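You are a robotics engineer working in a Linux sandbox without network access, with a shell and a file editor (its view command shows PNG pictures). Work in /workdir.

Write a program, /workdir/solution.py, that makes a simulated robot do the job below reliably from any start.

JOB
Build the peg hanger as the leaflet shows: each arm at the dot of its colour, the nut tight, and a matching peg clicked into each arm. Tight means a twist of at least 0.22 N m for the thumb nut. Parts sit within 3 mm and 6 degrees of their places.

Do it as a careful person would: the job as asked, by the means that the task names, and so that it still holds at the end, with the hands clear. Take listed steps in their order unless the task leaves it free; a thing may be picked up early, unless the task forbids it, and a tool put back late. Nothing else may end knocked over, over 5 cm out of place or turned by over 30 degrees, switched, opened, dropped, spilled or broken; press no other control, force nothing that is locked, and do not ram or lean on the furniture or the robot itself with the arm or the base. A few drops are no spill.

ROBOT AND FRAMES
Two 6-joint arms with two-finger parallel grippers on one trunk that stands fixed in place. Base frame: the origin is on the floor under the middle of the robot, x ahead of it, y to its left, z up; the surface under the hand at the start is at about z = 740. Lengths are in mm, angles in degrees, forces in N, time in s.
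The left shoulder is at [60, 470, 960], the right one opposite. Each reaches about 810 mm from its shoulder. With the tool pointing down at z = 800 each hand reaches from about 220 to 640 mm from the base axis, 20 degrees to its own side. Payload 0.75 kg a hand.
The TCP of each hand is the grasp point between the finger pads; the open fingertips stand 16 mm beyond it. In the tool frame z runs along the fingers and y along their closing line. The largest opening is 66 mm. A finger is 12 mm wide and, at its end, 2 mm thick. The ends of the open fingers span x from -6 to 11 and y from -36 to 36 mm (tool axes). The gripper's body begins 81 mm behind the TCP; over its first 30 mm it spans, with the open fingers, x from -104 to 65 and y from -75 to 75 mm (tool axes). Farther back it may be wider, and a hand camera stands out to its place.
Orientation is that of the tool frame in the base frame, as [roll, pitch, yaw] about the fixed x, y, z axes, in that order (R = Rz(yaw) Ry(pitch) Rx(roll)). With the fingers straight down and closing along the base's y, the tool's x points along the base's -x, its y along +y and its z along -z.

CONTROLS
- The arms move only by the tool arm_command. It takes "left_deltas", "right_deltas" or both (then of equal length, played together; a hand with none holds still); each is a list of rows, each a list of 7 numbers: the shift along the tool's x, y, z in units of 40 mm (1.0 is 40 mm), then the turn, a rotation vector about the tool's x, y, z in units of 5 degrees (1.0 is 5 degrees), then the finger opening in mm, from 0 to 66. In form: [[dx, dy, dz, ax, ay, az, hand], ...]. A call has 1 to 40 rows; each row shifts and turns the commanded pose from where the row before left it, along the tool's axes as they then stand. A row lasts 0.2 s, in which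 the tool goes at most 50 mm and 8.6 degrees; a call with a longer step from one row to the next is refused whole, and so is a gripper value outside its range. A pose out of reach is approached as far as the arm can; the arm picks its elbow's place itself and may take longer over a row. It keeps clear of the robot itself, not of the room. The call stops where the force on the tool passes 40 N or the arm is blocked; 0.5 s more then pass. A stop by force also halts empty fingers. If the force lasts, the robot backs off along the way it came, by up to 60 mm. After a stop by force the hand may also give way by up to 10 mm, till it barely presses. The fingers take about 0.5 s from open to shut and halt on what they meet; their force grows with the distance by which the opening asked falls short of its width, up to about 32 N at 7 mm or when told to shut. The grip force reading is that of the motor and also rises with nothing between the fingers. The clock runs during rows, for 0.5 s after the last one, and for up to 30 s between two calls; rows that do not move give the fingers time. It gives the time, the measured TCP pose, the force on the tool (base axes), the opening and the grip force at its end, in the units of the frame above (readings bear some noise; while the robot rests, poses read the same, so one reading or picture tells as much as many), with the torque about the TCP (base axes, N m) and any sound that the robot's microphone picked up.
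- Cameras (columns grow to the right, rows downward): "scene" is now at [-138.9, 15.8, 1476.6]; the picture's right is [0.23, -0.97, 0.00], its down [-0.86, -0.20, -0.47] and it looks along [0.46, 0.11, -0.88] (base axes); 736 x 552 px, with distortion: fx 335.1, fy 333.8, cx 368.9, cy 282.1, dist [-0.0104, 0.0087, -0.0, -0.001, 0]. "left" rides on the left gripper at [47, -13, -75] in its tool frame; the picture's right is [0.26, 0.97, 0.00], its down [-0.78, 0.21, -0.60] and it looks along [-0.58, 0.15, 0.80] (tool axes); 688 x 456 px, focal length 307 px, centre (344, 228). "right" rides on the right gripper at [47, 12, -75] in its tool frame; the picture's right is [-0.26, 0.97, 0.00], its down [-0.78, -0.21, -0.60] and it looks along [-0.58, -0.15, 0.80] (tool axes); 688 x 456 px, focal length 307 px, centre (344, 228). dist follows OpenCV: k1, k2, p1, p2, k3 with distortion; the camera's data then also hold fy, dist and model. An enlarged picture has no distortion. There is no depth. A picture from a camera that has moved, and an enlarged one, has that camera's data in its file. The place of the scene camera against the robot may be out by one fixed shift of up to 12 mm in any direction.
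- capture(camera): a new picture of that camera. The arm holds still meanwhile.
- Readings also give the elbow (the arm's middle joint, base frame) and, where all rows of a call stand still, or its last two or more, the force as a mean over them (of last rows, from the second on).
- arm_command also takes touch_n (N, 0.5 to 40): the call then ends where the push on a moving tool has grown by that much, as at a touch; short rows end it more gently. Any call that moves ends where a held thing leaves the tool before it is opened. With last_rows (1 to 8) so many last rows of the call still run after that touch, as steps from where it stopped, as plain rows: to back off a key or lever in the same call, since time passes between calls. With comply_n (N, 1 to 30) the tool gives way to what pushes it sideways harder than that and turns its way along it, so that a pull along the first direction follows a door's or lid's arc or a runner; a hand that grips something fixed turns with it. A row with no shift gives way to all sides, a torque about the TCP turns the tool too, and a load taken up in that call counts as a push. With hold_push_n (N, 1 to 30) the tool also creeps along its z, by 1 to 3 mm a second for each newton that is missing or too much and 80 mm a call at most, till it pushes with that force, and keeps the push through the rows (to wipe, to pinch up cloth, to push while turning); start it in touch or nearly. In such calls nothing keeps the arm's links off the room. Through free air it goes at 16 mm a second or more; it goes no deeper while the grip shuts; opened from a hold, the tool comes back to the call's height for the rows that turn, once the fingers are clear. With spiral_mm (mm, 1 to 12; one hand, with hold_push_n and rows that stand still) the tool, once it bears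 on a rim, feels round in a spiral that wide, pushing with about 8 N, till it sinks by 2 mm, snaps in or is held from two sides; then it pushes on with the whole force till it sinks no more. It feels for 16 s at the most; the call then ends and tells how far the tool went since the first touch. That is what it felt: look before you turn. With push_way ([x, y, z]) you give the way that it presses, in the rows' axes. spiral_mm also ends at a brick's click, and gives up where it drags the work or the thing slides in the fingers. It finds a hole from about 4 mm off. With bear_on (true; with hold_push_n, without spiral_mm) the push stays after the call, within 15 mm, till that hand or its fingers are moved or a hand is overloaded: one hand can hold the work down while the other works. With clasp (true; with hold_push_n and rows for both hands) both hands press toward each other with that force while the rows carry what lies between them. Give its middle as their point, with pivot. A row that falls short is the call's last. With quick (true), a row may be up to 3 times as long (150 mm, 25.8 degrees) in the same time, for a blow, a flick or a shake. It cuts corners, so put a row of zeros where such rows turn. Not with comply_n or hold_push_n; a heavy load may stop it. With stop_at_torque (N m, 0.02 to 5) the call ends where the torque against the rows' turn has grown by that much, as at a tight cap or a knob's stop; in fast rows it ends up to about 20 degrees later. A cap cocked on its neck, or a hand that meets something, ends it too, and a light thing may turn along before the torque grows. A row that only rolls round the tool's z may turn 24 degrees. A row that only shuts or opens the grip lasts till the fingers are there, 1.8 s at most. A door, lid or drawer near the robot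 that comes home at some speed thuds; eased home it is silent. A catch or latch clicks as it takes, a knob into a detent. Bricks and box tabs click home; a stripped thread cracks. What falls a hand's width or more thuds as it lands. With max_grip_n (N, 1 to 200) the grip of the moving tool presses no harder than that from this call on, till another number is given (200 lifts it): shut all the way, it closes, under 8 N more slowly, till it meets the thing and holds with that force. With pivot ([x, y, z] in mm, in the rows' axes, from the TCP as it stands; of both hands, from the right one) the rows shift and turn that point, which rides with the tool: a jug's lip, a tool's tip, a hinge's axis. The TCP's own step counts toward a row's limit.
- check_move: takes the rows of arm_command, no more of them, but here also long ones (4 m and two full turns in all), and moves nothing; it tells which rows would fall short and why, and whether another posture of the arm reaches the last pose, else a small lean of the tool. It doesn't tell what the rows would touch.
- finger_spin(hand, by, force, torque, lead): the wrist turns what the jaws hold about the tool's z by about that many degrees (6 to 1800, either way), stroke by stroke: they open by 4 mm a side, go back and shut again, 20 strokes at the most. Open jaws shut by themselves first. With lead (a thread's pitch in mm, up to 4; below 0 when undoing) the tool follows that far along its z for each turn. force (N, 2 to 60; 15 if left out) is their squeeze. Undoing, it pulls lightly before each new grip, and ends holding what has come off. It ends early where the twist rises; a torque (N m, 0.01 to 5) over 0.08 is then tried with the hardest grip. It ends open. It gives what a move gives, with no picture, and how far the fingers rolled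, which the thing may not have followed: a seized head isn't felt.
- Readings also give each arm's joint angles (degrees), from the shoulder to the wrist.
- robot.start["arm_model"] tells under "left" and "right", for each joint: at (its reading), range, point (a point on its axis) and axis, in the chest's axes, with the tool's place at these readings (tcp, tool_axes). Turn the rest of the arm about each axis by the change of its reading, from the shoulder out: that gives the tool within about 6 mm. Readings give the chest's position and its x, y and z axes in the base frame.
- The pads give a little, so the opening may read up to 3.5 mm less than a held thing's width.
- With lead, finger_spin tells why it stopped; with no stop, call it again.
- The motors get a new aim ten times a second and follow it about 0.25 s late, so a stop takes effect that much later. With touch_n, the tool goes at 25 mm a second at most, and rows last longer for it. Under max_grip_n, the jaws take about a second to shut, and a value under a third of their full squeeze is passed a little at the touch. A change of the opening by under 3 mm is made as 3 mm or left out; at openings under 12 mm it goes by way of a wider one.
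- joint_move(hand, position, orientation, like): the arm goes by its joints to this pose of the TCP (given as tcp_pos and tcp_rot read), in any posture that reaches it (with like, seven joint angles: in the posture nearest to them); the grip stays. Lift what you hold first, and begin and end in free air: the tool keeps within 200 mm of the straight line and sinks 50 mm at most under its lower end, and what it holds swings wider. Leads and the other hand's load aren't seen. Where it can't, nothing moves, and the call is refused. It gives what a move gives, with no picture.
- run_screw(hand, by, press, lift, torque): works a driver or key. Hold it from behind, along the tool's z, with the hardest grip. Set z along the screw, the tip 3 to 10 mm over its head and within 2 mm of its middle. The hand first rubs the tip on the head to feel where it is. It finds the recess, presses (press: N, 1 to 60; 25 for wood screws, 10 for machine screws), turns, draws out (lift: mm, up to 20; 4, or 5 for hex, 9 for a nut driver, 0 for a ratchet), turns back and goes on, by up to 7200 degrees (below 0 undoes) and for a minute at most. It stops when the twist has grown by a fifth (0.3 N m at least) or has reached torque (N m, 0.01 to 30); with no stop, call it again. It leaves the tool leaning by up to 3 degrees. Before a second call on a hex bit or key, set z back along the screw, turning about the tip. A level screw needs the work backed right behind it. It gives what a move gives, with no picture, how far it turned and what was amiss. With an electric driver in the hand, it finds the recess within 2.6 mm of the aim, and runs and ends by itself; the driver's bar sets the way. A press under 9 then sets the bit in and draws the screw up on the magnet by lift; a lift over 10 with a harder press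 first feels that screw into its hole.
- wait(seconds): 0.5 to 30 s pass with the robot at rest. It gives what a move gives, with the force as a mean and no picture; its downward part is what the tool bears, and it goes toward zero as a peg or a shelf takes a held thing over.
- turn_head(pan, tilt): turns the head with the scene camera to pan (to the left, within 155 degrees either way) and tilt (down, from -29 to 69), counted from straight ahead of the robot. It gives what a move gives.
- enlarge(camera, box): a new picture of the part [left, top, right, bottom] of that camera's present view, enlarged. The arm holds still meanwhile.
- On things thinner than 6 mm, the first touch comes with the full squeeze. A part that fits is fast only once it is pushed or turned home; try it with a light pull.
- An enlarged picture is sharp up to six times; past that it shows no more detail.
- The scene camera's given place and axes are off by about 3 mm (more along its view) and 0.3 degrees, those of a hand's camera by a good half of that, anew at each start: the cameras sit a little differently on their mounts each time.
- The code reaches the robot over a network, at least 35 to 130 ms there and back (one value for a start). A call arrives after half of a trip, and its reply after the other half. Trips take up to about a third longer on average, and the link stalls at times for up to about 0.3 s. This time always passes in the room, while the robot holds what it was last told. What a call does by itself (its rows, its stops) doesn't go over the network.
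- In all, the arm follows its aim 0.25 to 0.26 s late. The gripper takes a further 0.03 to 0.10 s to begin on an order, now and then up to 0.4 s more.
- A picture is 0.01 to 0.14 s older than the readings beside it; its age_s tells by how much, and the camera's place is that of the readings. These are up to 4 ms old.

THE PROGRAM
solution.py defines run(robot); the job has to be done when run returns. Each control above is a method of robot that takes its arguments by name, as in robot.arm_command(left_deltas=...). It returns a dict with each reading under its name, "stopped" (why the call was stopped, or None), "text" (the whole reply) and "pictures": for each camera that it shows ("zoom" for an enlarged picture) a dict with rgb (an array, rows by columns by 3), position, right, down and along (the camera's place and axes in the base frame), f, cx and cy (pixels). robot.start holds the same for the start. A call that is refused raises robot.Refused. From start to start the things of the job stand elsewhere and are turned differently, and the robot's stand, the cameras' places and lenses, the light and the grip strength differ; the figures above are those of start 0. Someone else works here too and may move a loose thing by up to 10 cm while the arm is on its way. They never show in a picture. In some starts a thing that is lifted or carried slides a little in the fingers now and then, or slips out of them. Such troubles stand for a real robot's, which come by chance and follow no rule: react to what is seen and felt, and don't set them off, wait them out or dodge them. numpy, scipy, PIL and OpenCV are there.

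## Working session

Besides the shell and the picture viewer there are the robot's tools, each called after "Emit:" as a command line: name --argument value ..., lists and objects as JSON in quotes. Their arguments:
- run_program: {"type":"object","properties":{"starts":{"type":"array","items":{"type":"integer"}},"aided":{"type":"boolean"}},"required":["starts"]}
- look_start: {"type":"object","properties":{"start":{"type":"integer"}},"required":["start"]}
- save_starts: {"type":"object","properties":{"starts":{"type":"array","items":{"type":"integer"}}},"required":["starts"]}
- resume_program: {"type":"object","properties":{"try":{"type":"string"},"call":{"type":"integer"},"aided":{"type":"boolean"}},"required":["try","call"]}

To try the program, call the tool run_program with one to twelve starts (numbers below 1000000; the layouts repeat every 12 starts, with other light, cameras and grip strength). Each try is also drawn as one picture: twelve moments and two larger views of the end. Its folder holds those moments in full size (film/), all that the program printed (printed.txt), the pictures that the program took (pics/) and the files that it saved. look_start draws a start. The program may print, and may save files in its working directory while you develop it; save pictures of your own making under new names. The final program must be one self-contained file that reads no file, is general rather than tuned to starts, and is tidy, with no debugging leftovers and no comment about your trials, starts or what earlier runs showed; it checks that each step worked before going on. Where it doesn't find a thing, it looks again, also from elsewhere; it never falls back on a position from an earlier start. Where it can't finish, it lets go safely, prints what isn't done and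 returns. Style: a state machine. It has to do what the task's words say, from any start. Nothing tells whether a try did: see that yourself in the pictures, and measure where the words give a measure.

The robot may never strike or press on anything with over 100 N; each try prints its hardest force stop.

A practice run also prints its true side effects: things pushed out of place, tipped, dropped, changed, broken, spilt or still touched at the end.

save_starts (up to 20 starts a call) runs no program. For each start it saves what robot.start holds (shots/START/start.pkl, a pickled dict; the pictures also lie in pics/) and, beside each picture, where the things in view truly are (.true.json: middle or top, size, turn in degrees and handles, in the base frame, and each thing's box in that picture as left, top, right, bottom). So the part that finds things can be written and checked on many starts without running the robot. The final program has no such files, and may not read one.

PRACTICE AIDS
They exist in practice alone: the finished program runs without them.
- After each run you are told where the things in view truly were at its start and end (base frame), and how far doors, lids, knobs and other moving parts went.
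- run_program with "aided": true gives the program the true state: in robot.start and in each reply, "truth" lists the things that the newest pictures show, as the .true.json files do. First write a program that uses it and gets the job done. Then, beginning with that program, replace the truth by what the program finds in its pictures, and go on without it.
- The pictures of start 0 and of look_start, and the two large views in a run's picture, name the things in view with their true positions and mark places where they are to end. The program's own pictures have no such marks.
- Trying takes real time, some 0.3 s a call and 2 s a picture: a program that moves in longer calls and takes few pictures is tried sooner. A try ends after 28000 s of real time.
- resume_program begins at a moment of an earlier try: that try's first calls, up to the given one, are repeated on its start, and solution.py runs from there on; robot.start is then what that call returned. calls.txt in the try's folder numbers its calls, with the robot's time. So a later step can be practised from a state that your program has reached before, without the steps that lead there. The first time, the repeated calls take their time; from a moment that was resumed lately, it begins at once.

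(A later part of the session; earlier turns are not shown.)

```bash
cd /workdir && cat src/00_head.py src/20_parts.py src/25_room.py src/15_gripper.py
```

```text
"""Build the peg hanger with two soft arms, guided by model-based vision.

Every part is a few convex bodies whose outlines are fitted to the pictures. The cameras and the arms are calibrated
together on the hub. A planner picks hand and grip for each part, and the state machine `Job` at the end of the file
works through the leaflet: arms, disc, thumb nut, pegs.
"""
import copy
import itertools

import cv2
import numpy as np
from scipy.spatial import ConvexHull
from scipy.spatial.transform import Rotation


# ---------------------------------------------------------------- rigid motions (mm, degrees)

def sin(angle):
    return np.sin(np.radians(angle))


def cos(angle):
    return np.cos(np.radians(angle))


def wrap(angle):
    return (angle + 180) % 360 - 180


def bearing(v):
    return np.degrees(np.arctan2(v[1], v[0]))


def norm(v):
    return float(np.linalg.norm(v))


def unit(v):
    return np.asarray(v, float) / np.maximum(np.linalg.norm(v, axis=-1, keepdims=True), 1e-9)


def angle_between(a, b):
    return np.degrees(np.arccos(np.clip(unit(a) @ unit(b), -1, 1)))


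def rot(vector):
    return cv2.Rodrigues(np.radians(np.asarray(vector, float)))[0]


def unrot(matrix):
    return np.degrees(Rotation.from_matrix(matrix).as_rotvec())


def rot_x(angle):
    return rot([angle, 0, 0])


def rot_y(angle):
    return rot([0, angle, 0])


def rot_z(angle):
    return rot([0, 0, angle])


def pose(rotation=None, position=(0, 0, 0)):
    frame = np.eye(4)
    if rotation is not None:
        frame[:3, :3] = rotation
    frame[:3, 3] = position
    return frame


def inverse(frame):
    return pose(frame[:3, :3].T, -frame[:3, :3].T @ frame[:3, 3])


def apply(frame, points):
    return np.asarray(points, float) @ frame[:3, :3].T + frame[:3, 3]


def apply_all(frames, points):
    return points @ np.swapaxes(frames[:, :3, :3], 1, 2) + frames[:, None, :3, 3]


def shifted(frame, shift):
    return pose(frame[:3, :3], frame[:3, 3] + shift)


def raised(frame, height):
    return shifted(frame, (0, 0, height))


def twist(frame):
    """Shift and rotation vector of a small motion."""
    return np.r_[frame[:3, 3], unrot(frame[:3, :3])]


def untwist(vector):
    return pose(rot(vector[3:]), vector[:3])


def heading(frame):
    return bearing(frame[:3, 0])


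def lean_of(frame):
    return angle_between(frame[:3, 2], UP)


def upright(yaw, position):
    return pose(rot_z(yaw), position)


def turn_onto(a, b):
    """The smallest rotation that takes direction a to direction b."""
    return rot(unit(np.cross(a, b)) * angle_between(a, b))


def about(frame, sigmas):
    """The covariance of a part's pose whose six errors are independent in a frame given in the part's axes."""
    axes = frame[:3, :3]
    carry = np.block([[axes, np.radians(np.cross(frame[:3, 3], axes.T).T)], [np.zeros((3, 3)), axes]])
    return carry @ np.diag(np.square(sigmas)) @ carry.T


UP = np.array([0.0, 0.0, 1.0])



# ---------------------------------------------------------------- the parts, each in its own frame

TABLE, RACK_TOP = 740.0, 760.0
COLOURS = ("green", "red", "blue", "yellow")

# The hub's origin is the middle of its top face; slot k points 45 k degrees from its x.
HUB_TOP = 833.0
DOT_CIRCLE, DOT_RADIUS = 16.8, 4.65
STUD_TOP = 28.0
SLOT = np.array([24.45, 0.0, -14.0])
STAND_RADIUS, STAND_FLOOR, STAND_RIM = 127.0, -18.0, -14.0


def hub_shape(colours):
    core = Solid(apply(upright(22.5, (0, 0, 0)), np.vstack([circle(25.9, z, count=8) for z in (SLOT[2], -0.3)])))
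    stud = lathe([(5.0, 0), (5.0, STUD_TOP)], count=12)
    dots = [Mark(circle(DOT_RADIUS, 0, DOT_CIRCLE * np.array([cos(45 * k), sin(45 * k)]), 16), colour)
            for k, colour in enumerate(colours)]
    return Shape([core, stud], None, dots)


def stand_shape():
    """The stand with the hub's blocks, in the hub's frame."""
    half = np.array([(31.2, 5.55), (43.3, 5.55), (43.3, 17.9), (31.2, 12.9)])
    outline = np.vstack([half, (half * [1, -1]) @ rot_z(45)[:2, :2].T])
    block = np.vstack([np.column_stack([outline, np.full(len(outline), z)]) for z in (STAND_FLOOR, -0.5)])
    sector = np.array([(radius * cos(a), radius * sin(a), z) for radius in (103.5, STAND_RADIUS)
                       for a in (0, 7.5, 15, 22.5) for z in (-33, STAND_RIM)])
    return Shape([lathe([(STAND_RADIUS - 1, -33), (STAND_RADIUS - 1, STAND_FLOOR)], count=32)]
                 + [Solid(block @ rot_z(45 * k).T, 99) for k in range(8)]
                 + [Solid(sector @ rot_z(22.5 * k).T, 99) for k in range(16)])


class Thing:
    """A shape at a pose."""

    def __init__(self, shape, frame):
        self.shape, self.frame = shape, frame

    @property
    def middle(self):
        return apply(self.frame, self.shape.middle)

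    @property
    def corners(self):
        return apply(self.frame, self.shape.corners)

    @property
    def item(self):
        return self.shape, self.frame

    def loosely(self, frame, sigmas):
        """The covariance of a pose with these errors along and about the base axes, at the thing's middle."""
        return about(pose(frame[:3, :3].T, self.shape.middle), sigmas)


class Part(Thing):
    """A loose part. `rests` are the ways it can lie, the first being the right way up; `tip` goes in first.

    One that has toppled changes hands in one of the attitudes `airs`.
    """

    shapes = {}

    def __init__(self, colour, frame=None):
        key = (type(self), colour)
        if key not in self.shapes:
            self.shapes[key] = Shape(self.solids, colour)
        super().__init__(self.shapes[key], frame)
        self.colour, self.name = colour, f"{colour} {type(self).__name__.lower()}"

    @property
    def toppled(self):
        return lean_of(self.frame) > 45

    def bottom(self, frame):
        return apply(frame, self.shape.corners)[:, 2].min()

    def settled(self, frame):
        """Whether it lies on the table or stands in the rack, so that its height and lean are known."""
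        return self.bottom(frame) < RACK_TOP - 4

    def askew(self, grip, yaw, roll):
        """A grip turned about the vertical and the lying part's length, and raised to clear the ground."""
        skewed, point = copy.copy(grip), apply(self.frame, grip.point)
        skewed.opening = min(grip.opening + 0.5 * abs(yaw) + 0.1 * abs(roll), WIDEST)
        axes = rot_z(yaw) @ rot(roll * self.frame[:3, :3] @ self.lengthwise)
        lift = max(self.bottom(self.frame) + 6.3 + skewed.opening / 2 * sin(abs(roll)) - point[2], 0)
        skewed.frame = inverse(self.frame) @ pose(axes, point - axes @ point + lift * UP) @ self.frame @ grip.frame
        return skewed

    def credit(self, view, frame, blockers):
        """A factor for what a picture tells of a pose beyond the outline: 0 rules it out, over 1 bears it out."""
        return 1.0

    def laid(self, rest, yaw, place, height):
        """The pose in which it lies on a level surface with its middle over a place."""
        axes = rot_z(yaw) @ rest
        middle = axes @ self.shape.middle
        return pose(axes, (place[0] - middle[0], place[1] - middle[1], height - (self.shape.corners @ axes[2]).min()))

    def rolled(self):
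        """All poses in which it could lie along the same line as now."""
        yaw = bearing(self.frame[:3, :3] @ self.lengthwise)
        return [self.laid(rest, yaw + turn, self.middle, self.bottom(self.frame))
                for rest in self.rests if abs(rest[2] @ self.lengthwise) < 0.5 for turn in (0, 180)]


def uncrowded(solids, grips):
    """The grips, each made dearer where the fingers come close to a second body beside the one that they pinch."""
    gripper = Gripper("left")
    for grip in grips:
        fingers = apply(grip.frame, np.vstack([gripper.cloud(grip.width), gripper.cloud(grip.opening)]))
        grip.cost += 1.6 * max(2.5 - sorted(solid.distance(fingers).min() for solid in solids)[1], 0)
    return grips


class Arm(Part):
    """Origin: the bottom of the head's back; x runs to the socket."""

    SOCKET, NECK = np.array([91.55, 0.0, 18.6]), np.array([12.8, 0.0, 0.0])
    HEIGHT = 14.0
    solids = [box((0, 6.3), (-8.5, 8.5), (0, HEIGHT), 0.9), box((1, 86), (-4.96, 4.96), (0, HEIGHT), 0.9),
              lathe([(8.75, 0), (9.45, 0.7), (9.45, 17.9), (8.75, 18.6)], SOCKET[:2])]
    rests = [np.eye(3), rot_x(90), rot_x(-90), rot_y(-2.9) @ rot_x(180)]
    airs = [rot_x(roll) for roll in (45, -45, 90, -90)]
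    points = skin(solids, 5)
    tip, lengthwise = np.array([4.0, 0.0, 0.0]), np.array([1.0, 0.0, 0.0])
    grips = uncrowded(solids, [
        *(Grip((x, 0, 7.2), tool_axes(flip, tilt), 10.0, cost + 0.8 * (tilt < 0), swivel=52)
          for x, cost in ((53, 0), (38, 0.5), (66, 1.2), (22, 2)) for tilt in range(-30, 71, 10) for flip in (0, 180)),
        *(Grip((3.25, 0, 12.6), tool_axes(0, tilt), 17.0, 1.5, play=9, swivel=14)
          for tilt in (*range(24, 50, 4), *range(50, 68, 2))),
        *(Grip((91.55, 0, 11), tool_axes(azimuth, tilt), 18.9, 2.5, precise=False)
          for azimuth in range(0, 360, 15) for tilt in (15, 35, 48, 58) if abs(sin(azimuth)) < 0.8),
        *(Grip((x, 0, 7), rot_x(roll) @ tool_axes(flip, tilt), width, 1, precise=False, swivel=40)
          for roll, width in ((90, HEIGHT), (-90, HEIGHT), (180, 10.0))
          for x in (28, 66) for flip in (0, 180) for tilt in range(-30, 61, 15))])

    def credit(self, view, frame, blockers):
        """The socket shows a dark hole from above and none from below."""
        for height, side in ((self.SOCKET[2], 1), (0, -1)):
            rings = apply(frame, [circle(radius, height, self.SOCKET[:2], 8) for radius in (0.8, 2.2, 7, 11)])
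            facing = side * unit(view.eye - rings[0, 0]) @ frame[:3, 2] > 0.55
            if facing and view.inside(view.pixels(rings)).all() and not covered(view, np.vstack(rings), blockers).any():
                light = sample(view.rgb, view.pixels(rings)).sum(-1)
                hole = np.percentile(light[:2], 25) < 0.8 * np.median(light[2])
                return 1.3 * hole if side > 0 else 1.0 - hole
        return 1.0


class Peg(Part):
    """Origin: under the collar; x runs across the jaws."""

    PIN = 9.0
    solids = [Solid([(sx * (half - bx), sy * (6.05 - by), z - (bz if z == 60 else 0))
                     for half, z in ((7.62, 4), (7.07, 46.8), (3.12, 60)) for sx in (1, -1) for sy in (1, -1)
                     for bx, by, bz in ((0.4, 0, 0.4), (0, 0.4, 0.4), (0.4, 0.4, 0))]),
              lathe([(8, 0), (8, 3.2), (7.2, 4)], count=20),
              lathe([(2.3, -PIN), (3.2, 1 - PIN), (3.2, 0.5)], count=12)]
    rests = [np.eye(3), rot_y(-2.5) @ rot_z(-90) @ rot_x(-90), rot_y(91.5)]
    airs = [np.eye(3)] + [rot_x(lean) @ rot_z(spin) for lean in (35, 70) for spin in range(0, 360, 90)]
    points = skin(solids, 5)
    tip, lengthwise = np.array([0.0, 0.0, -PIN]), UP
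    grips = [Grip(rot_z(azimuth + flip) @ (0.8, 0, z), tool_axes(azimuth + flip, tilt), width, cost,
                  precise=tilt <= 90, swivel=40)
             for azimuth, z, width, cost in ((0, 50, 12.1, 0.6), (0, 32, 12.1, 0), (0, 20, 12.1, 0.2),
                                             (90, 41, 14.4, 0.2), (90, 20, 15.0, 0))
             for flip in (0, 180) for tilt in (10, 20, 30, 38, 46, 54, 62, 69, 76, 83, 90, 102, 114, 126, 138)]


class Disc(Part):
    """Origin: the middle of its underside."""

    HEIGHT = 9.0
    solids = [lathe([(29.1, 0), (29.5, 0.4), (29.5, HEIGHT - 0.4), (29.1, HEIGHT)], count=48)]
    rests = [np.eye(3)]
    points = skin(solids, 6)
    tip = np.zeros(3)
    grips = [Grip((0, 0, 3.2 + 5 * sin(tilt)), tool_axes(azimuth, tilt), 59.0, tilt / 40)
             for azimuth in range(0, 360, 15) for tilt in range(0, 56, 8)]


class Nut(Part):
    """Origin: the middle of its underside; a lobe lies on its x. It drops over the stud to `THREAD` above its place."""

    HEIGHT, THREAD, PITCH = 18.0, 9.4, 1.5
    solids = ([lathe([(12, 0), (12, 5)]), lathe([(16.15, 4.4), (16.15, 17.8)], count=16)]
              + [lathe([(5.7, 4.6), (5.7, 17.8)], (12.3 * cos(a), 12.3 * sin(a)), 16) for a in range(0, 360, 45)])
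    rests = [np.eye(3)]
    points = skin(solids, 6)
    tip = np.zeros(3)
    grips = [Grip(rot_z(azimuth) @ (2, 0, 9), tool_axes(azimuth, tilt), 35.5, abs(tilt - 38) / 20)
             for azimuth in np.arange(22.5, 360, 45) for tilt in (15, 30, 38, 45, 52)]


# ---------------------------------------------------------------- obstacles

class Room:
    """Height maps, in millimetre cells, of some (shape, pose) pairs on the table, each grown by a margin."""

    CORNER, SIZE = np.array([100.0, -800.0]), np.array([1000, 1600])
    MARGINS = (1, 4, 14)

    def __init__(self, items):
        bodies = sorted((apply(frame, solid.corners) for shape, frame in items for solid in shape.solids),
                        key=lambda corners: corners[:, 2].max())
        self.maps = [np.full(self.SIZE, TABLE + margin, np.float32) for margin in self.MARGINS]
        for corners in bodies:
            outline = cv2.convexHull(((corners[:, :2] - self.CORNER)[:, ::-1] * 16).round().astype(np.int32))
            for heights, margin in zip(self.maps, self.MARGINS):
                top = float(corners[:, 2].max() + margin)
                cv2.fillConvexPoly(heights, outline, top, shift=4)
                cv2.polylines(heights, [outline], True, top, 2 * margin - 1, shift=4)

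    def height(self, points, level=0):
        cells = np.clip((points[..., :2] - self.CORNER + 0.5).astype(int), 0, self.SIZE - 1)
        return self.maps[level][cells[..., 0], cells[..., 1]]

    def clearance(self, points, level):
        """The least height of each set of points above the map of that level."""
        return (points[..., 2] - self.height(points, level)).min(-1)

    def hand_clearance(self, gripper, tools, opening):
        """The same for a gripper at work: its fingertips may come closer to things than the rest of it."""
        points = apply_all(np.reshape(tools, (-1, 4, 4)), gripper.cloud(opening))
        return np.minimum(self.clearance(points[:, :gripper.tips], 0), self.clearance(points[:, gripper.tips:], 1))


# ---------------------------------------------------------------- the gripper, in the tool frame

PINCH = np.array([3.5, 0.0, 15.0])
WIDEST = 66.0


def tool_axes(azimuth, tilt):
    """Fingers leaning from straight down toward an azimuth, closing level, with the camera underneath."""
    return rot_z(azimuth) @ rot_y(180 - tilt)


def finger_shape(sign):
    sections = [(16.3, -1.5, 8.5, 0, 2), (-8, -11.5, 13.8, 2.7, 13.2), (-30, -20.5, 18.5, 5.2, 23.3),
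                (-47, -28, 28.5, 7.1, 27.5), (-72, -19.5, 19.5, 8.2, 28.3)]
    corners = [[(x, sign * y, z) for x in sides[:2] for y in sides[2:]] for z, *sides in sections]
    return Shape([Solid(np.vstack(corners[first:last])) for first, last in ((0, 2), (1, 3), (2, 5))], "dark")


class Gripper:
    """The bodies of one hand, and points on them for collision checks; the first `tips` are on the fingertips."""

    FINGERS = {sign: finger_shape(sign) for sign in (1, -1)}

    def __init__(self, side):
        camera = 12.5 if side == "right" else -12.5
        camera = box((42, 64), (camera - 11, camera + 11), (-93, -70))
        bulk = [box((-20, 20), (-76, 76), (-99, -72)), box((-40, 45), (-23, 23), (-135, -85)),
                box((-36, 36), (-36, 36), (-235, -135)), box((-119, -40), (-24, 24), (-140, -93))]
        self.palm = Shape([camera] + bulk, "dark")
        solids = self.FINGERS[1].solids
        tip, rest = np.vstack([solids[0].corners, skin(solids[:1], 3.5)]), skin(solids[1:], 9)
        groups = [(tip, 1), (tip * [1, -1, 1], -1), (rest, 1), (rest * [1, -1, 1], -1),
                  (np.vstack([skin([camera], 9), skin(bulk, 19)]), 0)]
        self.points = np.vstack([points for points, _ in groups])
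        self.travel = np.vstack([np.tile([0, sign / 2, 0], (len(points), 1)) for points, sign in groups])
        self.tips = 2 * len(tip)

    def cloud(self, opening):
        return self.points + opening * self.travel

    def fingers(self, tool, opening):
        return [(shape, tool @ pose(None, (0, sign * opening / 2, 0))) for sign, shape in self.FINGERS.items()]

    def bodies(self, tool, opening):
        return self.fingers(tool, opening) + [(self.palm, tool)]


class Grip:
    """A way to hold a part: `frame` is the tool's pose in the part's frame. Only `precise` ones serve to fit it.

    `swivel` is how far the fingers can turn a lying part into line as they shut, ending in the grip `square`.
    """

    def __init__(self, point, axes, width, cost, play=12.0, precise=True, swivel=0):
        self.frame = pose(axes, np.asarray(point, float) - axes @ PINCH)
        self.point, self.width, self.cost, self.precise = np.asarray(point, float), width, cost, precise
        self.opening, self.swivel, self.square = min(width + play, WIDEST), swivel, self

    def likeness(self, other):
        """2 for the same grip, 1 for one that comes from about the same way, else 0."""
        return int(self.square is other) + int(self.frame[:3, 2] @ other.frame[:3, 2] > cos(22))
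```

```bash
cd /workdir && cat src/40_hand.py src/45_eyes.py; cat dev/repic.py dev/pp.py dev/z19.py dev/z18.py
```

```text
# ---------------------------------------------------------------- driving one arm

class Setback(Exception):
    """A step did not work out; the state machine looks again and goes on from what it sees."""


def between(a, b, share):
    """The pose part of the way from a to b, along a straight line."""
    turn = rot(share * unrot(b[:3, :3] @ a[:3, :3].T))
    return pose(turn @ a[:3, :3], a[:3, 3] + share * (b[:3, 3] - a[:3, 3]))


def row_count(a, b, shift=47.0, turn=8.3):
    step = twist(inverse(a) @ b)
    return max(1, int(np.ceil(max(norm(step[:3]) / shift, norm(step[3:]) / turn))))


def backed(tool, back, up=0.0):
    """A tool pose drawn back along the fingers and lifted."""
    return shifted(tool, up * UP - back * tool[:3, 2])


class Hand:
    """One arm. Poses and joint angles are true ones: the readings corrected by the calibration.

    The joints are soft and stick, so the motors' `aim` leads them by a modelled lag plus a learnt `bias`.
    A stop or a row that falls short moves the aim by an unknown amount; the hand is then `adrift`.
    A held part is the `load`; `hold` is its pose in the tool frame.
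    """

    STIFFNESS = np.array([200.0, 250.0, 330.0, 65.0, 60.0, 10.0])
    REVERSAL_COST = np.array([0.2, 9.0, 4.0, 0.2, 0.3, 0.1])
    LIFTS = ((0, 0), (60, 0), (0, 60), (60, 60), (120, 120))
    ARCHES = ((0, 0), (4, 0), (9, 0.5), (15, 0.8), (22, 1), (32, 1))
    FOREARM = Shape([box((-32, 32), (-32, 32), (-20, Links.FOREARM + 20))])

    def __init__(self, robot, side):
        self.robot, self.side, self.gripper = robot, side, Gripper(side)
        self.model, self.links = Links(side), Links(side)
        self.offsets, self.bias, self.way = np.zeros((3, 6))
        self.opening, self.load, self.hold, self.sounds = WIDEST, None, None, ""
        self.read(robot.start)
        self.aim, self.adrift = self.model.forward(self.reading), True
        self.parking = self.model.solve(pose(tool_axes(55 * self.links.sign, 54), (400, -400 * self.links.sign, 1020)))

    def read(self, reply):
        """Take the joint readings, refined by the finer reading of the tool's pose."""
        angles = np.delete(reply[self.side + "_joint angles"], 2)
        axes = Rotation.from_euler("xyz", reply[self.side + "_tcp_rot"], degrees=True).as_matrix()
        frame, slopes = self.model.forward(angles), self.model.jacobian(angles)
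        miss = np.r_[reply[self.side + "_tcp_pos"] - frame[:3, 3], unrot(axes @ frame[:3, :3].T)]
        weighted = slopes.T / np.repeat([0.1, 0.06], 3) ** 2
        self.reading = angles + np.linalg.solve(weighted @ slopes + np.eye(6) / 0.05 ** 2, weighted @ miss)
        self.width = reply[self.side + "_grip_width"]
        self.force = np.array(reply[self.side + "_ft_force"])
        self.moment = np.array(reply[self.side + "_moment"])
        self.reply = reply
        self.sounds += str(reply.get("heard", ""))
        if self.load:
            self.load.frame = self.frame @ self.hold

    @property
    def angles(self):
        return self.reading + self.offsets

    @property
    def frame(self):
        return self.links.forward(self.angles)

    @property
    def bodies(self):
        forearm = self.FOREARM, self.links.chain(self.angles)[1]
        return self.gripper.bodies(self.frame, self.width + 1) + [forearm]

    @property
    def cloud(self):
        """Points on the gripper and its load, in the tool frame."""
        cloud = self.gripper.cloud(max(self.opening, self.width))
        return np.vstack([cloud, apply(self.hold, self.load.points)]) if self.load else cloud

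    @property
    def tip(self):
        """The leading point of the load, in the tool frame."""
        return apply(self.hold, self.load.tip)

    @property
    def gripping(self):
        return self.load is not None and self.opening == 0 and self.width > 4

    def correction(self, reading):
        """The motion that takes a pose as read to the true one."""
        return self.links.forward(reading + self.offsets) @ inverse(self.model.forward(reading))

    def solve(self, frame):
        angles = self.links.solve(frame)
        if self.links.room(angles) < -8:
            raise Setback(f"the {self.side} hand cannot reach that far")
        return angles

    def send(self, aims, openings=None, **options):
        """Play motor aims, one row each or more where a step is too long. Returns why it stopped, or None."""
        rows = []
        for aim, opening in zip(aims, openings or [self.opening] * len(aims)):
            start, count = self.aim, 1 if options.get("quick") else row_count(self.aim, aim)
            for index in range(count):
                target = between(start, aim, (index + 1) / count)
                step = twist(inverse(self.aim) @ target).round(7)
                rows.append([*(step[:3] / 40).tolist(), *(step[3:] / 5).tolist(), float(opening)])
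                self.aim, self.opening = target, opening
        stopped = None
        while rows and not stopped:
            self.read(self.robot.arm_command(**{self.side + "_deltas": rows[:40]}, **options))
            rows, stopped = rows[40:], self.reply["stopped"]
            self.adrift |= bool(stopped) or "out of reach" in self.reply["text"]
        if stopped:
            self.aim = self.model.forward(self.reading + 0.6 * self.links.lag(self.angles, 0))
        return stopped

    def move(self, aims, openings=None, **options):
        stopped = self.send(aims, openings, **options)
        if stopped:
            raise Setback(f"the {self.side} hand was {stopped}")

    def aim_for(self, angles, way):
        """The motor aim that brings the joints, moving that way, to these angles."""
        lead = angles - self.offsets + self.links.lag(angles, way) + self.bias
        lead[2] = max(lead[2], Links.STRAIGHT + 8)
        return self.model.forward(lead)

    def learn(self, moved):
        """Update the bias from where the joints have come to rest in free air."""
        gap = self.model.solve(self.aim) - self.reading
        low, high = gap - self.links.lag(self.angles, 1), gap - self.links.lag(self.angles, -1)
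        at_edge = (np.abs(self.way) == 1) & (moved * self.way > 0.03)
        self.bias = np.nan_to_num(np.where(at_edge, np.where(self.way > 0, low, high), np.clip(self.bias, low, high)))

    def aims_along(self, path):
        self.bias, aims = np.zeros(6), []
        for previous, angles in zip([self.angles] + path, path):
            self.way = np.clip((angles - previous) / 0.12, -1, 1)
            aims.append(self.aim_for(angles, self.way))
        return aims

    def follow(self, path, rest=0):
        """Move through free air along a path of joint angles."""
        aims = self.aims_along(path)
        self.move(aims + aims[-1:] * rest)
        self.learn(self.way)
        if self.adrift or np.abs(self.bias).max() > 2.5:
            self.anchor(path[-1])

    def line(self, start, goal, step=20.0):
        """Joint angles along the straight line between two poses."""
        count = row_count(start, goal, step, step / 4)
        return [self.solve(between(start, goal, (index + 1) / count)) for index in range(count)]

    def spaced(self, path):
        """A dense path of joint angles, thinned out to one point a row."""
        frames = self.links.forward(path)
        shifts = np.linalg.norm(np.diff(frames[:, :3, 3], axis=0), axis=1)
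        turned = np.degrees(np.linalg.norm(np.diff(frames[:, :3, :3], axis=0), axis=(1, 2)) / np.sqrt(2))
        rows = np.r_[0, np.cumsum(np.max([shifts / 44, turned / 7.8, np.abs(np.diff(path, axis=0)).max(1) / 12], 0))]
        marks = np.linspace(0, rows[-1], int(rows[-1]) + 2)[1:]
        return list(np.column_stack([np.interp(marks, rows, joint) for joint in path.T]))

    def ascent(self, angles, height):
        """Postures from this one straight up, as far as they are within reach."""
        frame = self.links.forward(angles)
        path = self.links.solve(np.array([raised(frame, lift) for lift in range(0, height + 1, 10)]))
        return np.vstack([angles, path[1:][np.minimum.accumulate(self.links.room(path[1:])) > -2]])

    def route(self, room, start, goal):
        """A path between two postures that arches over the obstacles, with whatever the hand holds."""
        cloud, shares = self.cloud, np.linspace(0, 1, 49)[:, None]
        best, best_clearance = None, -np.inf
        for (rise, fall), (arch, delay) in itertools.product(self.LIFTS, self.ARCHES):
            up, down = self.ascent(start, rise), self.ascent(goal, fall)[::-1]
            path = up[-1] + (shares - delay * sin(360 * shares) / (2 * np.pi)) * (down[0] - up[-1])
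            path[:, 1] -= arch * sin(180 * shares[:, 0])
            frames = self.links.forward(path)
            points, places = apply_all(frames, cloud), frames[:, :3, 3]
            close = np.linalg.norm(places[:, None] - places[[0, -1]], axis=2).min(1) < 25
            clearance = np.where(close, room.clearance(points, 0) + 1, room.clearance(points, 2))[1:-1].min()
            if clearance > best_clearance:
                best, best_clearance = np.vstack([up[:-1], path, down[1:]]), clearance
            if clearance > 0:
                break
        if best_clearance < -10:
            raise Setback(f"the {self.side} hand has no clear way")
        return self.spaced(best)

    def travel(self, room, goal, leave=(), arrive=None, rest=1):
        """Go through the tool poses `leave`, over to the posture `goal`, and straight on to the pose `arrive`."""
        path = [self.angles]
        for frame in leave:
            path += self.line(self.links.forward(path[-1]), frame)
        if self.adrift and leave:
            self.follow(path[1:])
            path = [self.angles]
        path += self.route(room, path[-1], goal)
        if arrive is not None:
            path += self.line(self.links.forward(goal), arrive, 15)
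        self.follow(path[1:], rest)

    def reachable(self, frames):
        return [frame for frame in frames if self.links.room(self.links.solve(frame)) > -6]

    def anchor(self, angles):
        """Go to joint angles in free air by an absolute move, which also tells where the motors' aim is."""
        self.bias, self.way = np.zeros((2, 6))
        aim = self.aim_for(angles, self.way)
        self.read(self.robot.joint_move(
            hand=self.side, position=aim[:3, 3].tolist(), like=np.insert(angles, 2, 0).tolist(),
            orientation=Rotation.from_matrix(aim[:3, :3]).as_euler("xyz", degrees=True).tolist()))
        self.aim, self.adrift = aim, False

    def slopes_at(self, point):
        """The Jacobian of a point of the tool."""
        slopes = self.links.jacobian(self.angles)
        slopes[:3] += np.radians(np.cross(slopes[3:].T, self.frame[:3, :3] @ point).T)
        return slopes

    def miss(self, goal, point):
        return np.r_[apply(goal, point) - apply(self.frame, point), unrot(goal[:3, :3] @ self.frame[:3, :3].T)]

    def nudge(self, goal, point, touching=False):
        """One small step that brings a point of the tool to its place in a goal pose.

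        The big joints stick most, so they turn back only where the others cannot make up for them.
        """
        slack = np.array([0.25, 0.25, 0.8, 0.7, 0.7, 0.7])
        slopes, miss = self.slopes_at(point) / slack[:, None], self.miss(goal, point) / slack
        options = []
        for frozen in ([], [1], [2], [1, 2]):
            free = slopes * ~np.isin(np.arange(6), frozen)
            step = np.linalg.solve(free.T @ free + 0.05 * np.eye(6), free.T @ miss)
            options.append((norm(slopes @ step - miss) ** 2 + self.REVERSAL_COST @ (step * self.way < -0.02), step))
        step = min(options, key=lambda option: option[0])[1]
        self.way = np.where(np.abs(step) > 0.02, np.sign(step), self.way)
        before = self.angles
        self.move([self.aim_for(before + step, self.way)])
        if not touching:
            self.learn(self.angles - before)

    def steer(self, goal, point, level, height, tries=4):
        """Nudge until a point is within a level distance and a height of its place. Returns whether it is."""
        for remaining in range(tries, -1, -1):
            miss = self.miss(goal, point)
            if norm(miss[:2]) < level and abs(miss[2]) < height and norm(miss[3:]) < 2:
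                return True
            if remaining:
                self.nudge(goal, point)
        return False

    def press(self, goal, point, force):
        """Push down with a point of the tool, keeping the tool straight over or under a goal pose."""
        def posture():
            return self.solve(raised(goal, -self.miss(goal, point)[2]))

        give = np.degrees(-force * np.degrees(0.001) * self.slopes_at(point)[2] / self.STIFFNESS)
        self.way = np.array([0, min(force, 1), 0, 0, 0, 0])
        aim = self.aim_for(posture() + give, self.way)
        self.move([between(self.aim, aim, 0.5), aim])
        self.bias = np.clip(self.bias + 0.5 * (posture() - self.angles), -1.5, 1.5)

    def feel(self, force):
        """Press the load on a rim and feel round for the hole."""
        self.send([self.aim] * 2, hold_push_n=force, spiral_mm=4, push_way=(-UP @ self.aim[:3, :3]).tolist())
        self.adrift = True

    def stroke(self, path, wide, tight):
        """Swing back along a path with open fingers, then grip and swing forward again, all in one go."""
        aims = self.aims_along(path[-2::-1] + path[1:])
        back, forth = aims[:len(path) - 1], aims[len(path) - 1:]
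        pause = [raised(self.aim, 0.1), self.aim], [back[-1], raised(back[-1], 0.1), back[-1]]
        self.move(pause[0] + back + pause[1] + forth, [wide] * (len(back) + 3) + [tight] * (len(forth) + 2), quick=True)

    def set_fingers(self, opening, **options):
        self.move([self.aim], [opening], **options)


# ---------------------------------------------------------------- cameras and their calibration

class Eyes:
    """Takes pictures with calibrated camera poses. All cameras are calibrated together on views of the hub."""

    CAMERAS = ("scene", "left", "right")

    def __init__(self, robot, hands):
        self.robot, self.hands = robot, hands
        self.mounts = {camera: np.eye(4) for camera in self.CAMERAS}
        self.lenses = {camera: View(robot.start["pictures"][camera]) for camera in self.CAMERAS}
        self.seats = {side: inverse(hand.frame) @ self.lenses[side].frame for side, hand in hands.items()}
        self.sightings, self.known = [], np.zeros((7, 6))

    def place(self, camera, given, reading):
        correction = self.hands[camera].correction(reading) if camera in self.hands else np.eye(4)
        return correction @ given @ self.mounts[camera]

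    def view(self, camera, picture):
        view = View(picture)
        view.camera, view.given = camera, view.frame
        view.reading = self.hands[camera].reading if camera in self.hands else None
        view.frame = self.place(camera, view.given, view.reading)
        return view

    def seat(self, side):
        """A hand camera's pose in its tool frame."""
        return self.seats[side] @ self.mounts[side]

    def capture(self, camera):
        self.lenses[camera] = self.view(camera, self.robot.capture(camera=camera)["pictures"][camera])
        return self.lenses[camera]

    def outlook(self, camera, tool=None):
        """The whole view that a camera has now, or would have at a tool pose, without taking a picture."""
        lens = copy.copy(self.lenses[camera])
        if camera in self.hands:
            lens.frame = (self.hands[camera].frame if tool is None else tool) @ self.seat(camera)
        else:
            lens.frame = self.place(camera, lens.given, None)
        return lens

    def zoom(self, camera, points, margin):
        """An enlarged picture that shows the points and a margin in millimetres round them."""
        lens = self.outlook(camera)
        size = np.array([lens.width, lens.height], float)
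        pixels = np.clip(lens.pixels(points), 0, size)
        low, high = pixels.min(0), pixels.max(0)
        half = size * np.clip(((high - low + 2 * margin * lens.scale(points.mean(0))) / size).max(), 1 / 6, 1) / 2
        middle = np.clip((low + high) / 2, half, size - half)
        reply = self.robot.enlarge(camera=camera, box=np.r_[middle - half, middle + half].round(1).tolist())
        return self.view(camera, reply["pictures"]["zoom"])

    def calibrate(self, view, fit, hub):
        """Add a sighting of the hub and solve for all offsets again. Returns the hub's pose."""
        weight = np.linalg.cholesky(np.linalg.inv(fit.covariance + np.diag(np.repeat([0.2, 0.03], 3) ** 2))).T
        self.sightings.append((view.camera, view.given, view.reading, inverse(view.frame) @ fit.frame, weight))
        level = upright(heading(hub), (hub[0, 3], hub[1, 3], HUB_TOP))
        joints, shoulders = [0.6, 0.6, 0.6, 2, 2, 2], [2.5] * 6
        head, mount = [7, 7, 7, 0.3, 0.3, 0.3], [1.2, 1.2, 2.5, 0.17, 0.17, 0.17]
        spread = np.array([joints, joints, shoulders, head, mount, mount, [99, 99, 0.2, 0.1, 0.1, 99]])

        def misses(values):
            self.known = values.reshape(7, 6).copy()
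            for hand, offsets, shift in zip(self.hands.values(), self.known, self.known[2].reshape(2, 3)):
                hand.offsets, hand.links.shoulder = offsets, hand.model.shoulder + shift
            self.mounts = dict(zip(self.CAMERAS, map(untwist, self.known[3:6])))
            return np.concatenate([values / spread.ravel()] + [
                weight @ twist(inverse(self.place(camera, given, reading) @ seen) @ level @ untwist(self.known[6]))
                for camera, given, reading, seen, weight in self.sightings])

        values = np.r_[self.known[:6].ravel(), twist(inverse(level) @ hub)]
        miss = misses(values)
        slopes = np.column_stack([(misses(values + step) - miss) * 100 for step in np.eye(len(values)) * 0.01])
        for _ in range(3):
            values = values - np.linalg.lstsq(slopes, misses(values), rcond=None)[0]
        misses(values)
        return level @ untwist(self.known[6])
"""a Job fed with the saved pictures of a try of the final file; the hands are placed by their cameras' poses"""
from common import *
class Pics:
    class Refused(Exception): pass
    def __init__(s,run):
        d=s.d=glob.glob('/workdir/runs/'+run+'*')[0]
        pc=[int(l.split()[0]) for l in open(d+'/calls.txt') if l.split()[-1] in('enlarge','capture')]
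        fs=sorted(glob.glob(d+'/pics/*.png'),key=lambda f:int(f.split('/')[-1].split('_')[0]))
        s.files=dict(zip(pc,fs[len(fs)-len(pc):])); s.order=pc; s.i=0
        base=pickle.load(open(sorted(glob.glob('/workdir/shots/*/start.pkl'))[0],'rb'))
        n=d.split('start')[-1]; p='/workdir/shots/%s/start.pkl'%n
        s.start=pickle.load(open(p,'rb'))
    def goto(s,call): s.i=s.order.index(call)
    def picture(s,camera):
        f=s.files[s.order[s.i]]; s.call=s.order[s.i]; s.i+=1
        p=json.load(open(f[:-4]+'.json')); p['rgb']=cv2.imread(f)[:,:,::-1].copy()
        assert (p['position'][2]>1400)==(camera=='scene'),(s.call,camera)
        if camera!='scene':
            H=s.job.hands[camera]; H.reading=H.model.solve(View(p).frame@inverse(s.job.eyes.seats[camera]))
        return p
    def capture(s,camera): return dict(pictures={camera:s.picture(camera)})
    def enlarge(s,camera,box): return dict(pictures=dict(zoom=s.picture(camera)))
    def turn_head(s,**k): pass
def begin(run):
    R=Pics(run); job=R.job=Job(R)
    for h in job.hands.values():
        h.anchor=lambda a,h=h: setattr(h,'reading',a-h.offsets); h.travel=lambda room,a,*x,h=h,**k: setattr(h,'reading',a-h.offsets)
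    job.find_fixtures(); job.calibrate(); job.survey()
    return R,job
"""pp.py RUN first last [cols] -> sheet of a try's own pictures between two calls"""
import glob,sys,cv2,numpy as np
d=glob.glob('/workdir/runs/'+sys.argv[1]+'*')[0]
pc=[l.split() for l in open(d+'/calls.txt') if l.split()[-1] in('enlarge','capture')]
fs=sorted(glob.glob(d+'/pics/*.png'),key=lambda f:int(f.split('/')[-1].split('_')[0]))
fs=fs[len(fs)-len(pc):]
M={int(c[0]):(f,c[1]) for c,f in zip(pc,fs)}
if __name__=='__main__':
    if ',' in sys.argv[2]: want=[int(x) for x in sys.argv[2].split(',') if x]; cols=int(sys.argv[3]) if len(sys.argv)>3 else 3
    else: want=[c for c in M if int(sys.argv[2])<=c<=int(sys.argv[3])]; cols=int(sys.argv[4]) if len(sys.argv)>4 else 3
    w=1500//cols; h=w*3//4; ims=[]
    for c in want:
        im=cv2.imread(M[c][0]); im=cv2.resize(im,(w,round(im.shape[0]*w/im.shape[1])),interpolation=cv2.INTER_AREA); o=np.zeros((h,w,3),np.uint8); o[:im.shape[0]]=im[:h]
        cv2.putText(o,'%d %ss'%(c,M[c][1]),(5,20),0,.6,(0,0,255),2); ims.append(o)
    while len(ims)%cols: ims.append(ims[0]*0)
    cv2.imwrite('/workdir/m1.png',np.vstack([np.hstack(ims[i:i+cols]) for i in range(0,len(ims),cols)]))
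from repic import *
import common
R,job=begin('039_start43'); w=job.world
print(R.call,w.hub.frame[:3,3],heading(w.hub.frame)); print(job.eyes.known)
for s in w.seats:
    if s.kind is Arm:
        s.part=next(p for p in w.loose if s.takes(p)); w.loose.remove(s.part); s.part.frame=s.frame; s.done=True
s=[s for s in w.seats if s.kind is Disc][0]; s.part=next(p for p in w.loose if s.takes(p)); w.loose.remove(s.part)
_f=common.fit_shape; ims=[]
def fs(sights,shape,start,*a):
    f=_f(sights,shape,start,*a); print('   fit','+'.join(v.camera[0] for v,_ in sights),shape.colour,round(f.share,2),f.count,twist(inverse(start)@f.frame)); fs.last=sights; return f
common.fit_shape=fs
for c in (327,361,364,404):
    R.goto(c)
    if c==327:
        a=[a for a in w.seats if a.kind is Arm][-1]; w.inspect(a); continue
    s.part.frame=s.frame
    print(c,w.inspect(s),s.gap(s.part),s.offset(s.part),lean_of(s.part.frame),s.part.frame[:3,3],w.hub.frame[:3,3])
    if c==361: ims+=[overlay(v,[s.part.item,w.hub.item],b) for v,b in fs.last]
sheet(ims,2)
from repic import *
from v17 import desc
R,job=begin('039_start48'); w=job.world
print(R.call,w.hub.frame[:3,3],heading(w.hub.frame)); print(job.eyes.known)
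for p in w.loose: print(p.name,p.middle,round(heading(p.frame)),p.toppled)
for s in w.seats:
    if s.kind is not Peg:
        s.part=next(p for p in w.loose if s.takes(p)); w.loose.remove(s.part); s.part.frame=s.frame; s.done=True
job.tight=True
for i in range(5):
    st=job.choose()
    if st.__name__!='take': break
    print(job.seat.name,round(heading(job.seat.frame)),job.part.middle,[desc(h) for h in job.holds])
    s=job.seat; s.part=job.part; w.loose.remove(s.part); s.part.frame=job.holds[-1].frame; s.done=True
pickle.dump(0,open('/tmp/x','wb'))
```

```bash
cd /workdir && python3 dev/pp.py 039_start43 340,351,352,361,404,448 3; sed -n 335,450p runs/039_start43/calls.txt | cut -c1-170
```

```text
335 445.9 s arm_command
336 446.7 s arm_command
337 447.6 s arm_command
338 449.1 s arm_command
339 452.8 s arm_command
340 453.0 s enlarge
341 453.3 s enlarge
342 454.7 s arm_command
343 455.6 s arm_command
344 455.7 s enlarge
345 456.1 s enlarge
346 457.1 s arm_command
347 458.0 s arm_command
348 458.9 s arm_command
349 459.8 s arm_command
350 460.7 s arm_command
351 460.9 s enlarge
352 461.2 s enlarge
353 462.6 s arm_command
354 463.4 s arm_command
355 464.3 s arm_command
356 465.2 s arm_command
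357 466.0 s arm_command
358 467.1 s arm_command
359 470.9 s arm_command
360 471.8 s joint_move
361 471.9 s enlarge
362 472.1 s enlarge
363 472.3 s enlarge
364 472.9 s enlarge
365 473.1 s enlarge
366 473.3 s enlarge
367 473.7 s enlarge
368 474.3 s enlarge
369 478.0 s arm_command
370 478.2 s enlarge
371 481.7 s arm_command
372 482.5 s joint_move
373 482.7 s enlarge
374 483.0 s enlarge
375 483.2 s enlarge
376 483.6 s enlarge
377 483.9 s enlarge
378 488.3 s arm_command
379 488.4 s enlarge
380 489.9 s arm_command
381 490.9 s arm_command
382 491.7 s arm_command
383 493.3 s arm_command
384 496.0 s arm_command
385 496.1 s enlarge
386 496.5 s enlarge
387 497.7 s arm_command
388 498.5 s arm_command
389 498.7 s enlarge
390 499.0 s enlarge
391 500.0 s arm_command
392 500.8 s arm_command
393 501.7 s arm_command
394 501.8 s enlarge
395 502.1 s enlarge
396 503.1 s arm_command
397 504.1 s arm_command
398 504.9 s arm_command
399 505.9 s arm_command
400 506.7 s arm_command
401 507.8 s arm_command
402 512.0 s arm_command
403 512.9 s joint_move
404 513.0 s enlarge
405 513.3 s enlarge
406 513.5 s enlarge
407 514.1 s enlarge
408 514.3 s enlarge
409 514.5 s enlarge
410 514.9 s enlarge
411 515.2 s enlarge
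412 518.9 s arm_command
413 519.0 s enlarge
414 522.5 s arm_command
415 523.4 s joint_move
416 523.5 s enlarge
417 523.8 s enlarge
418 524.0 s enlarge
419 524.4 s enlarge
420 524.7 s enlarge
421 529.5 s arm_command
422 529.6 s enlarge
423 531.1 s arm_command
424 532.0 s arm_command
425 532.8 s arm_command
426 534.4 s arm_command
427 536.9 s arm_command
428 537.0 s enlarge
429 537.3 s enlarge
430 538.5 s arm_command
431 539.3 s arm_command
432 539.5 s enlarge
433 539.8 s enlarge
434 540.8 s arm_command
435 541.7 s arm_command
436 542.6 s arm_command
437 543.4 s arm_command
438 543.5 s enlarge
439 543.8 s enlarge
440 544.8 s arm_command
441 545.6 s arm_command
442 546.5 s arm_command
443 547.3 s arm_command
444 548.1 s arm_command
445 550.0 s arm_command
446 554.5 s arm_command
447 555.4 s joint_move
448 555.5 s enlarge
449 555.8 s enlarge
450 556.0 s enlarge
```

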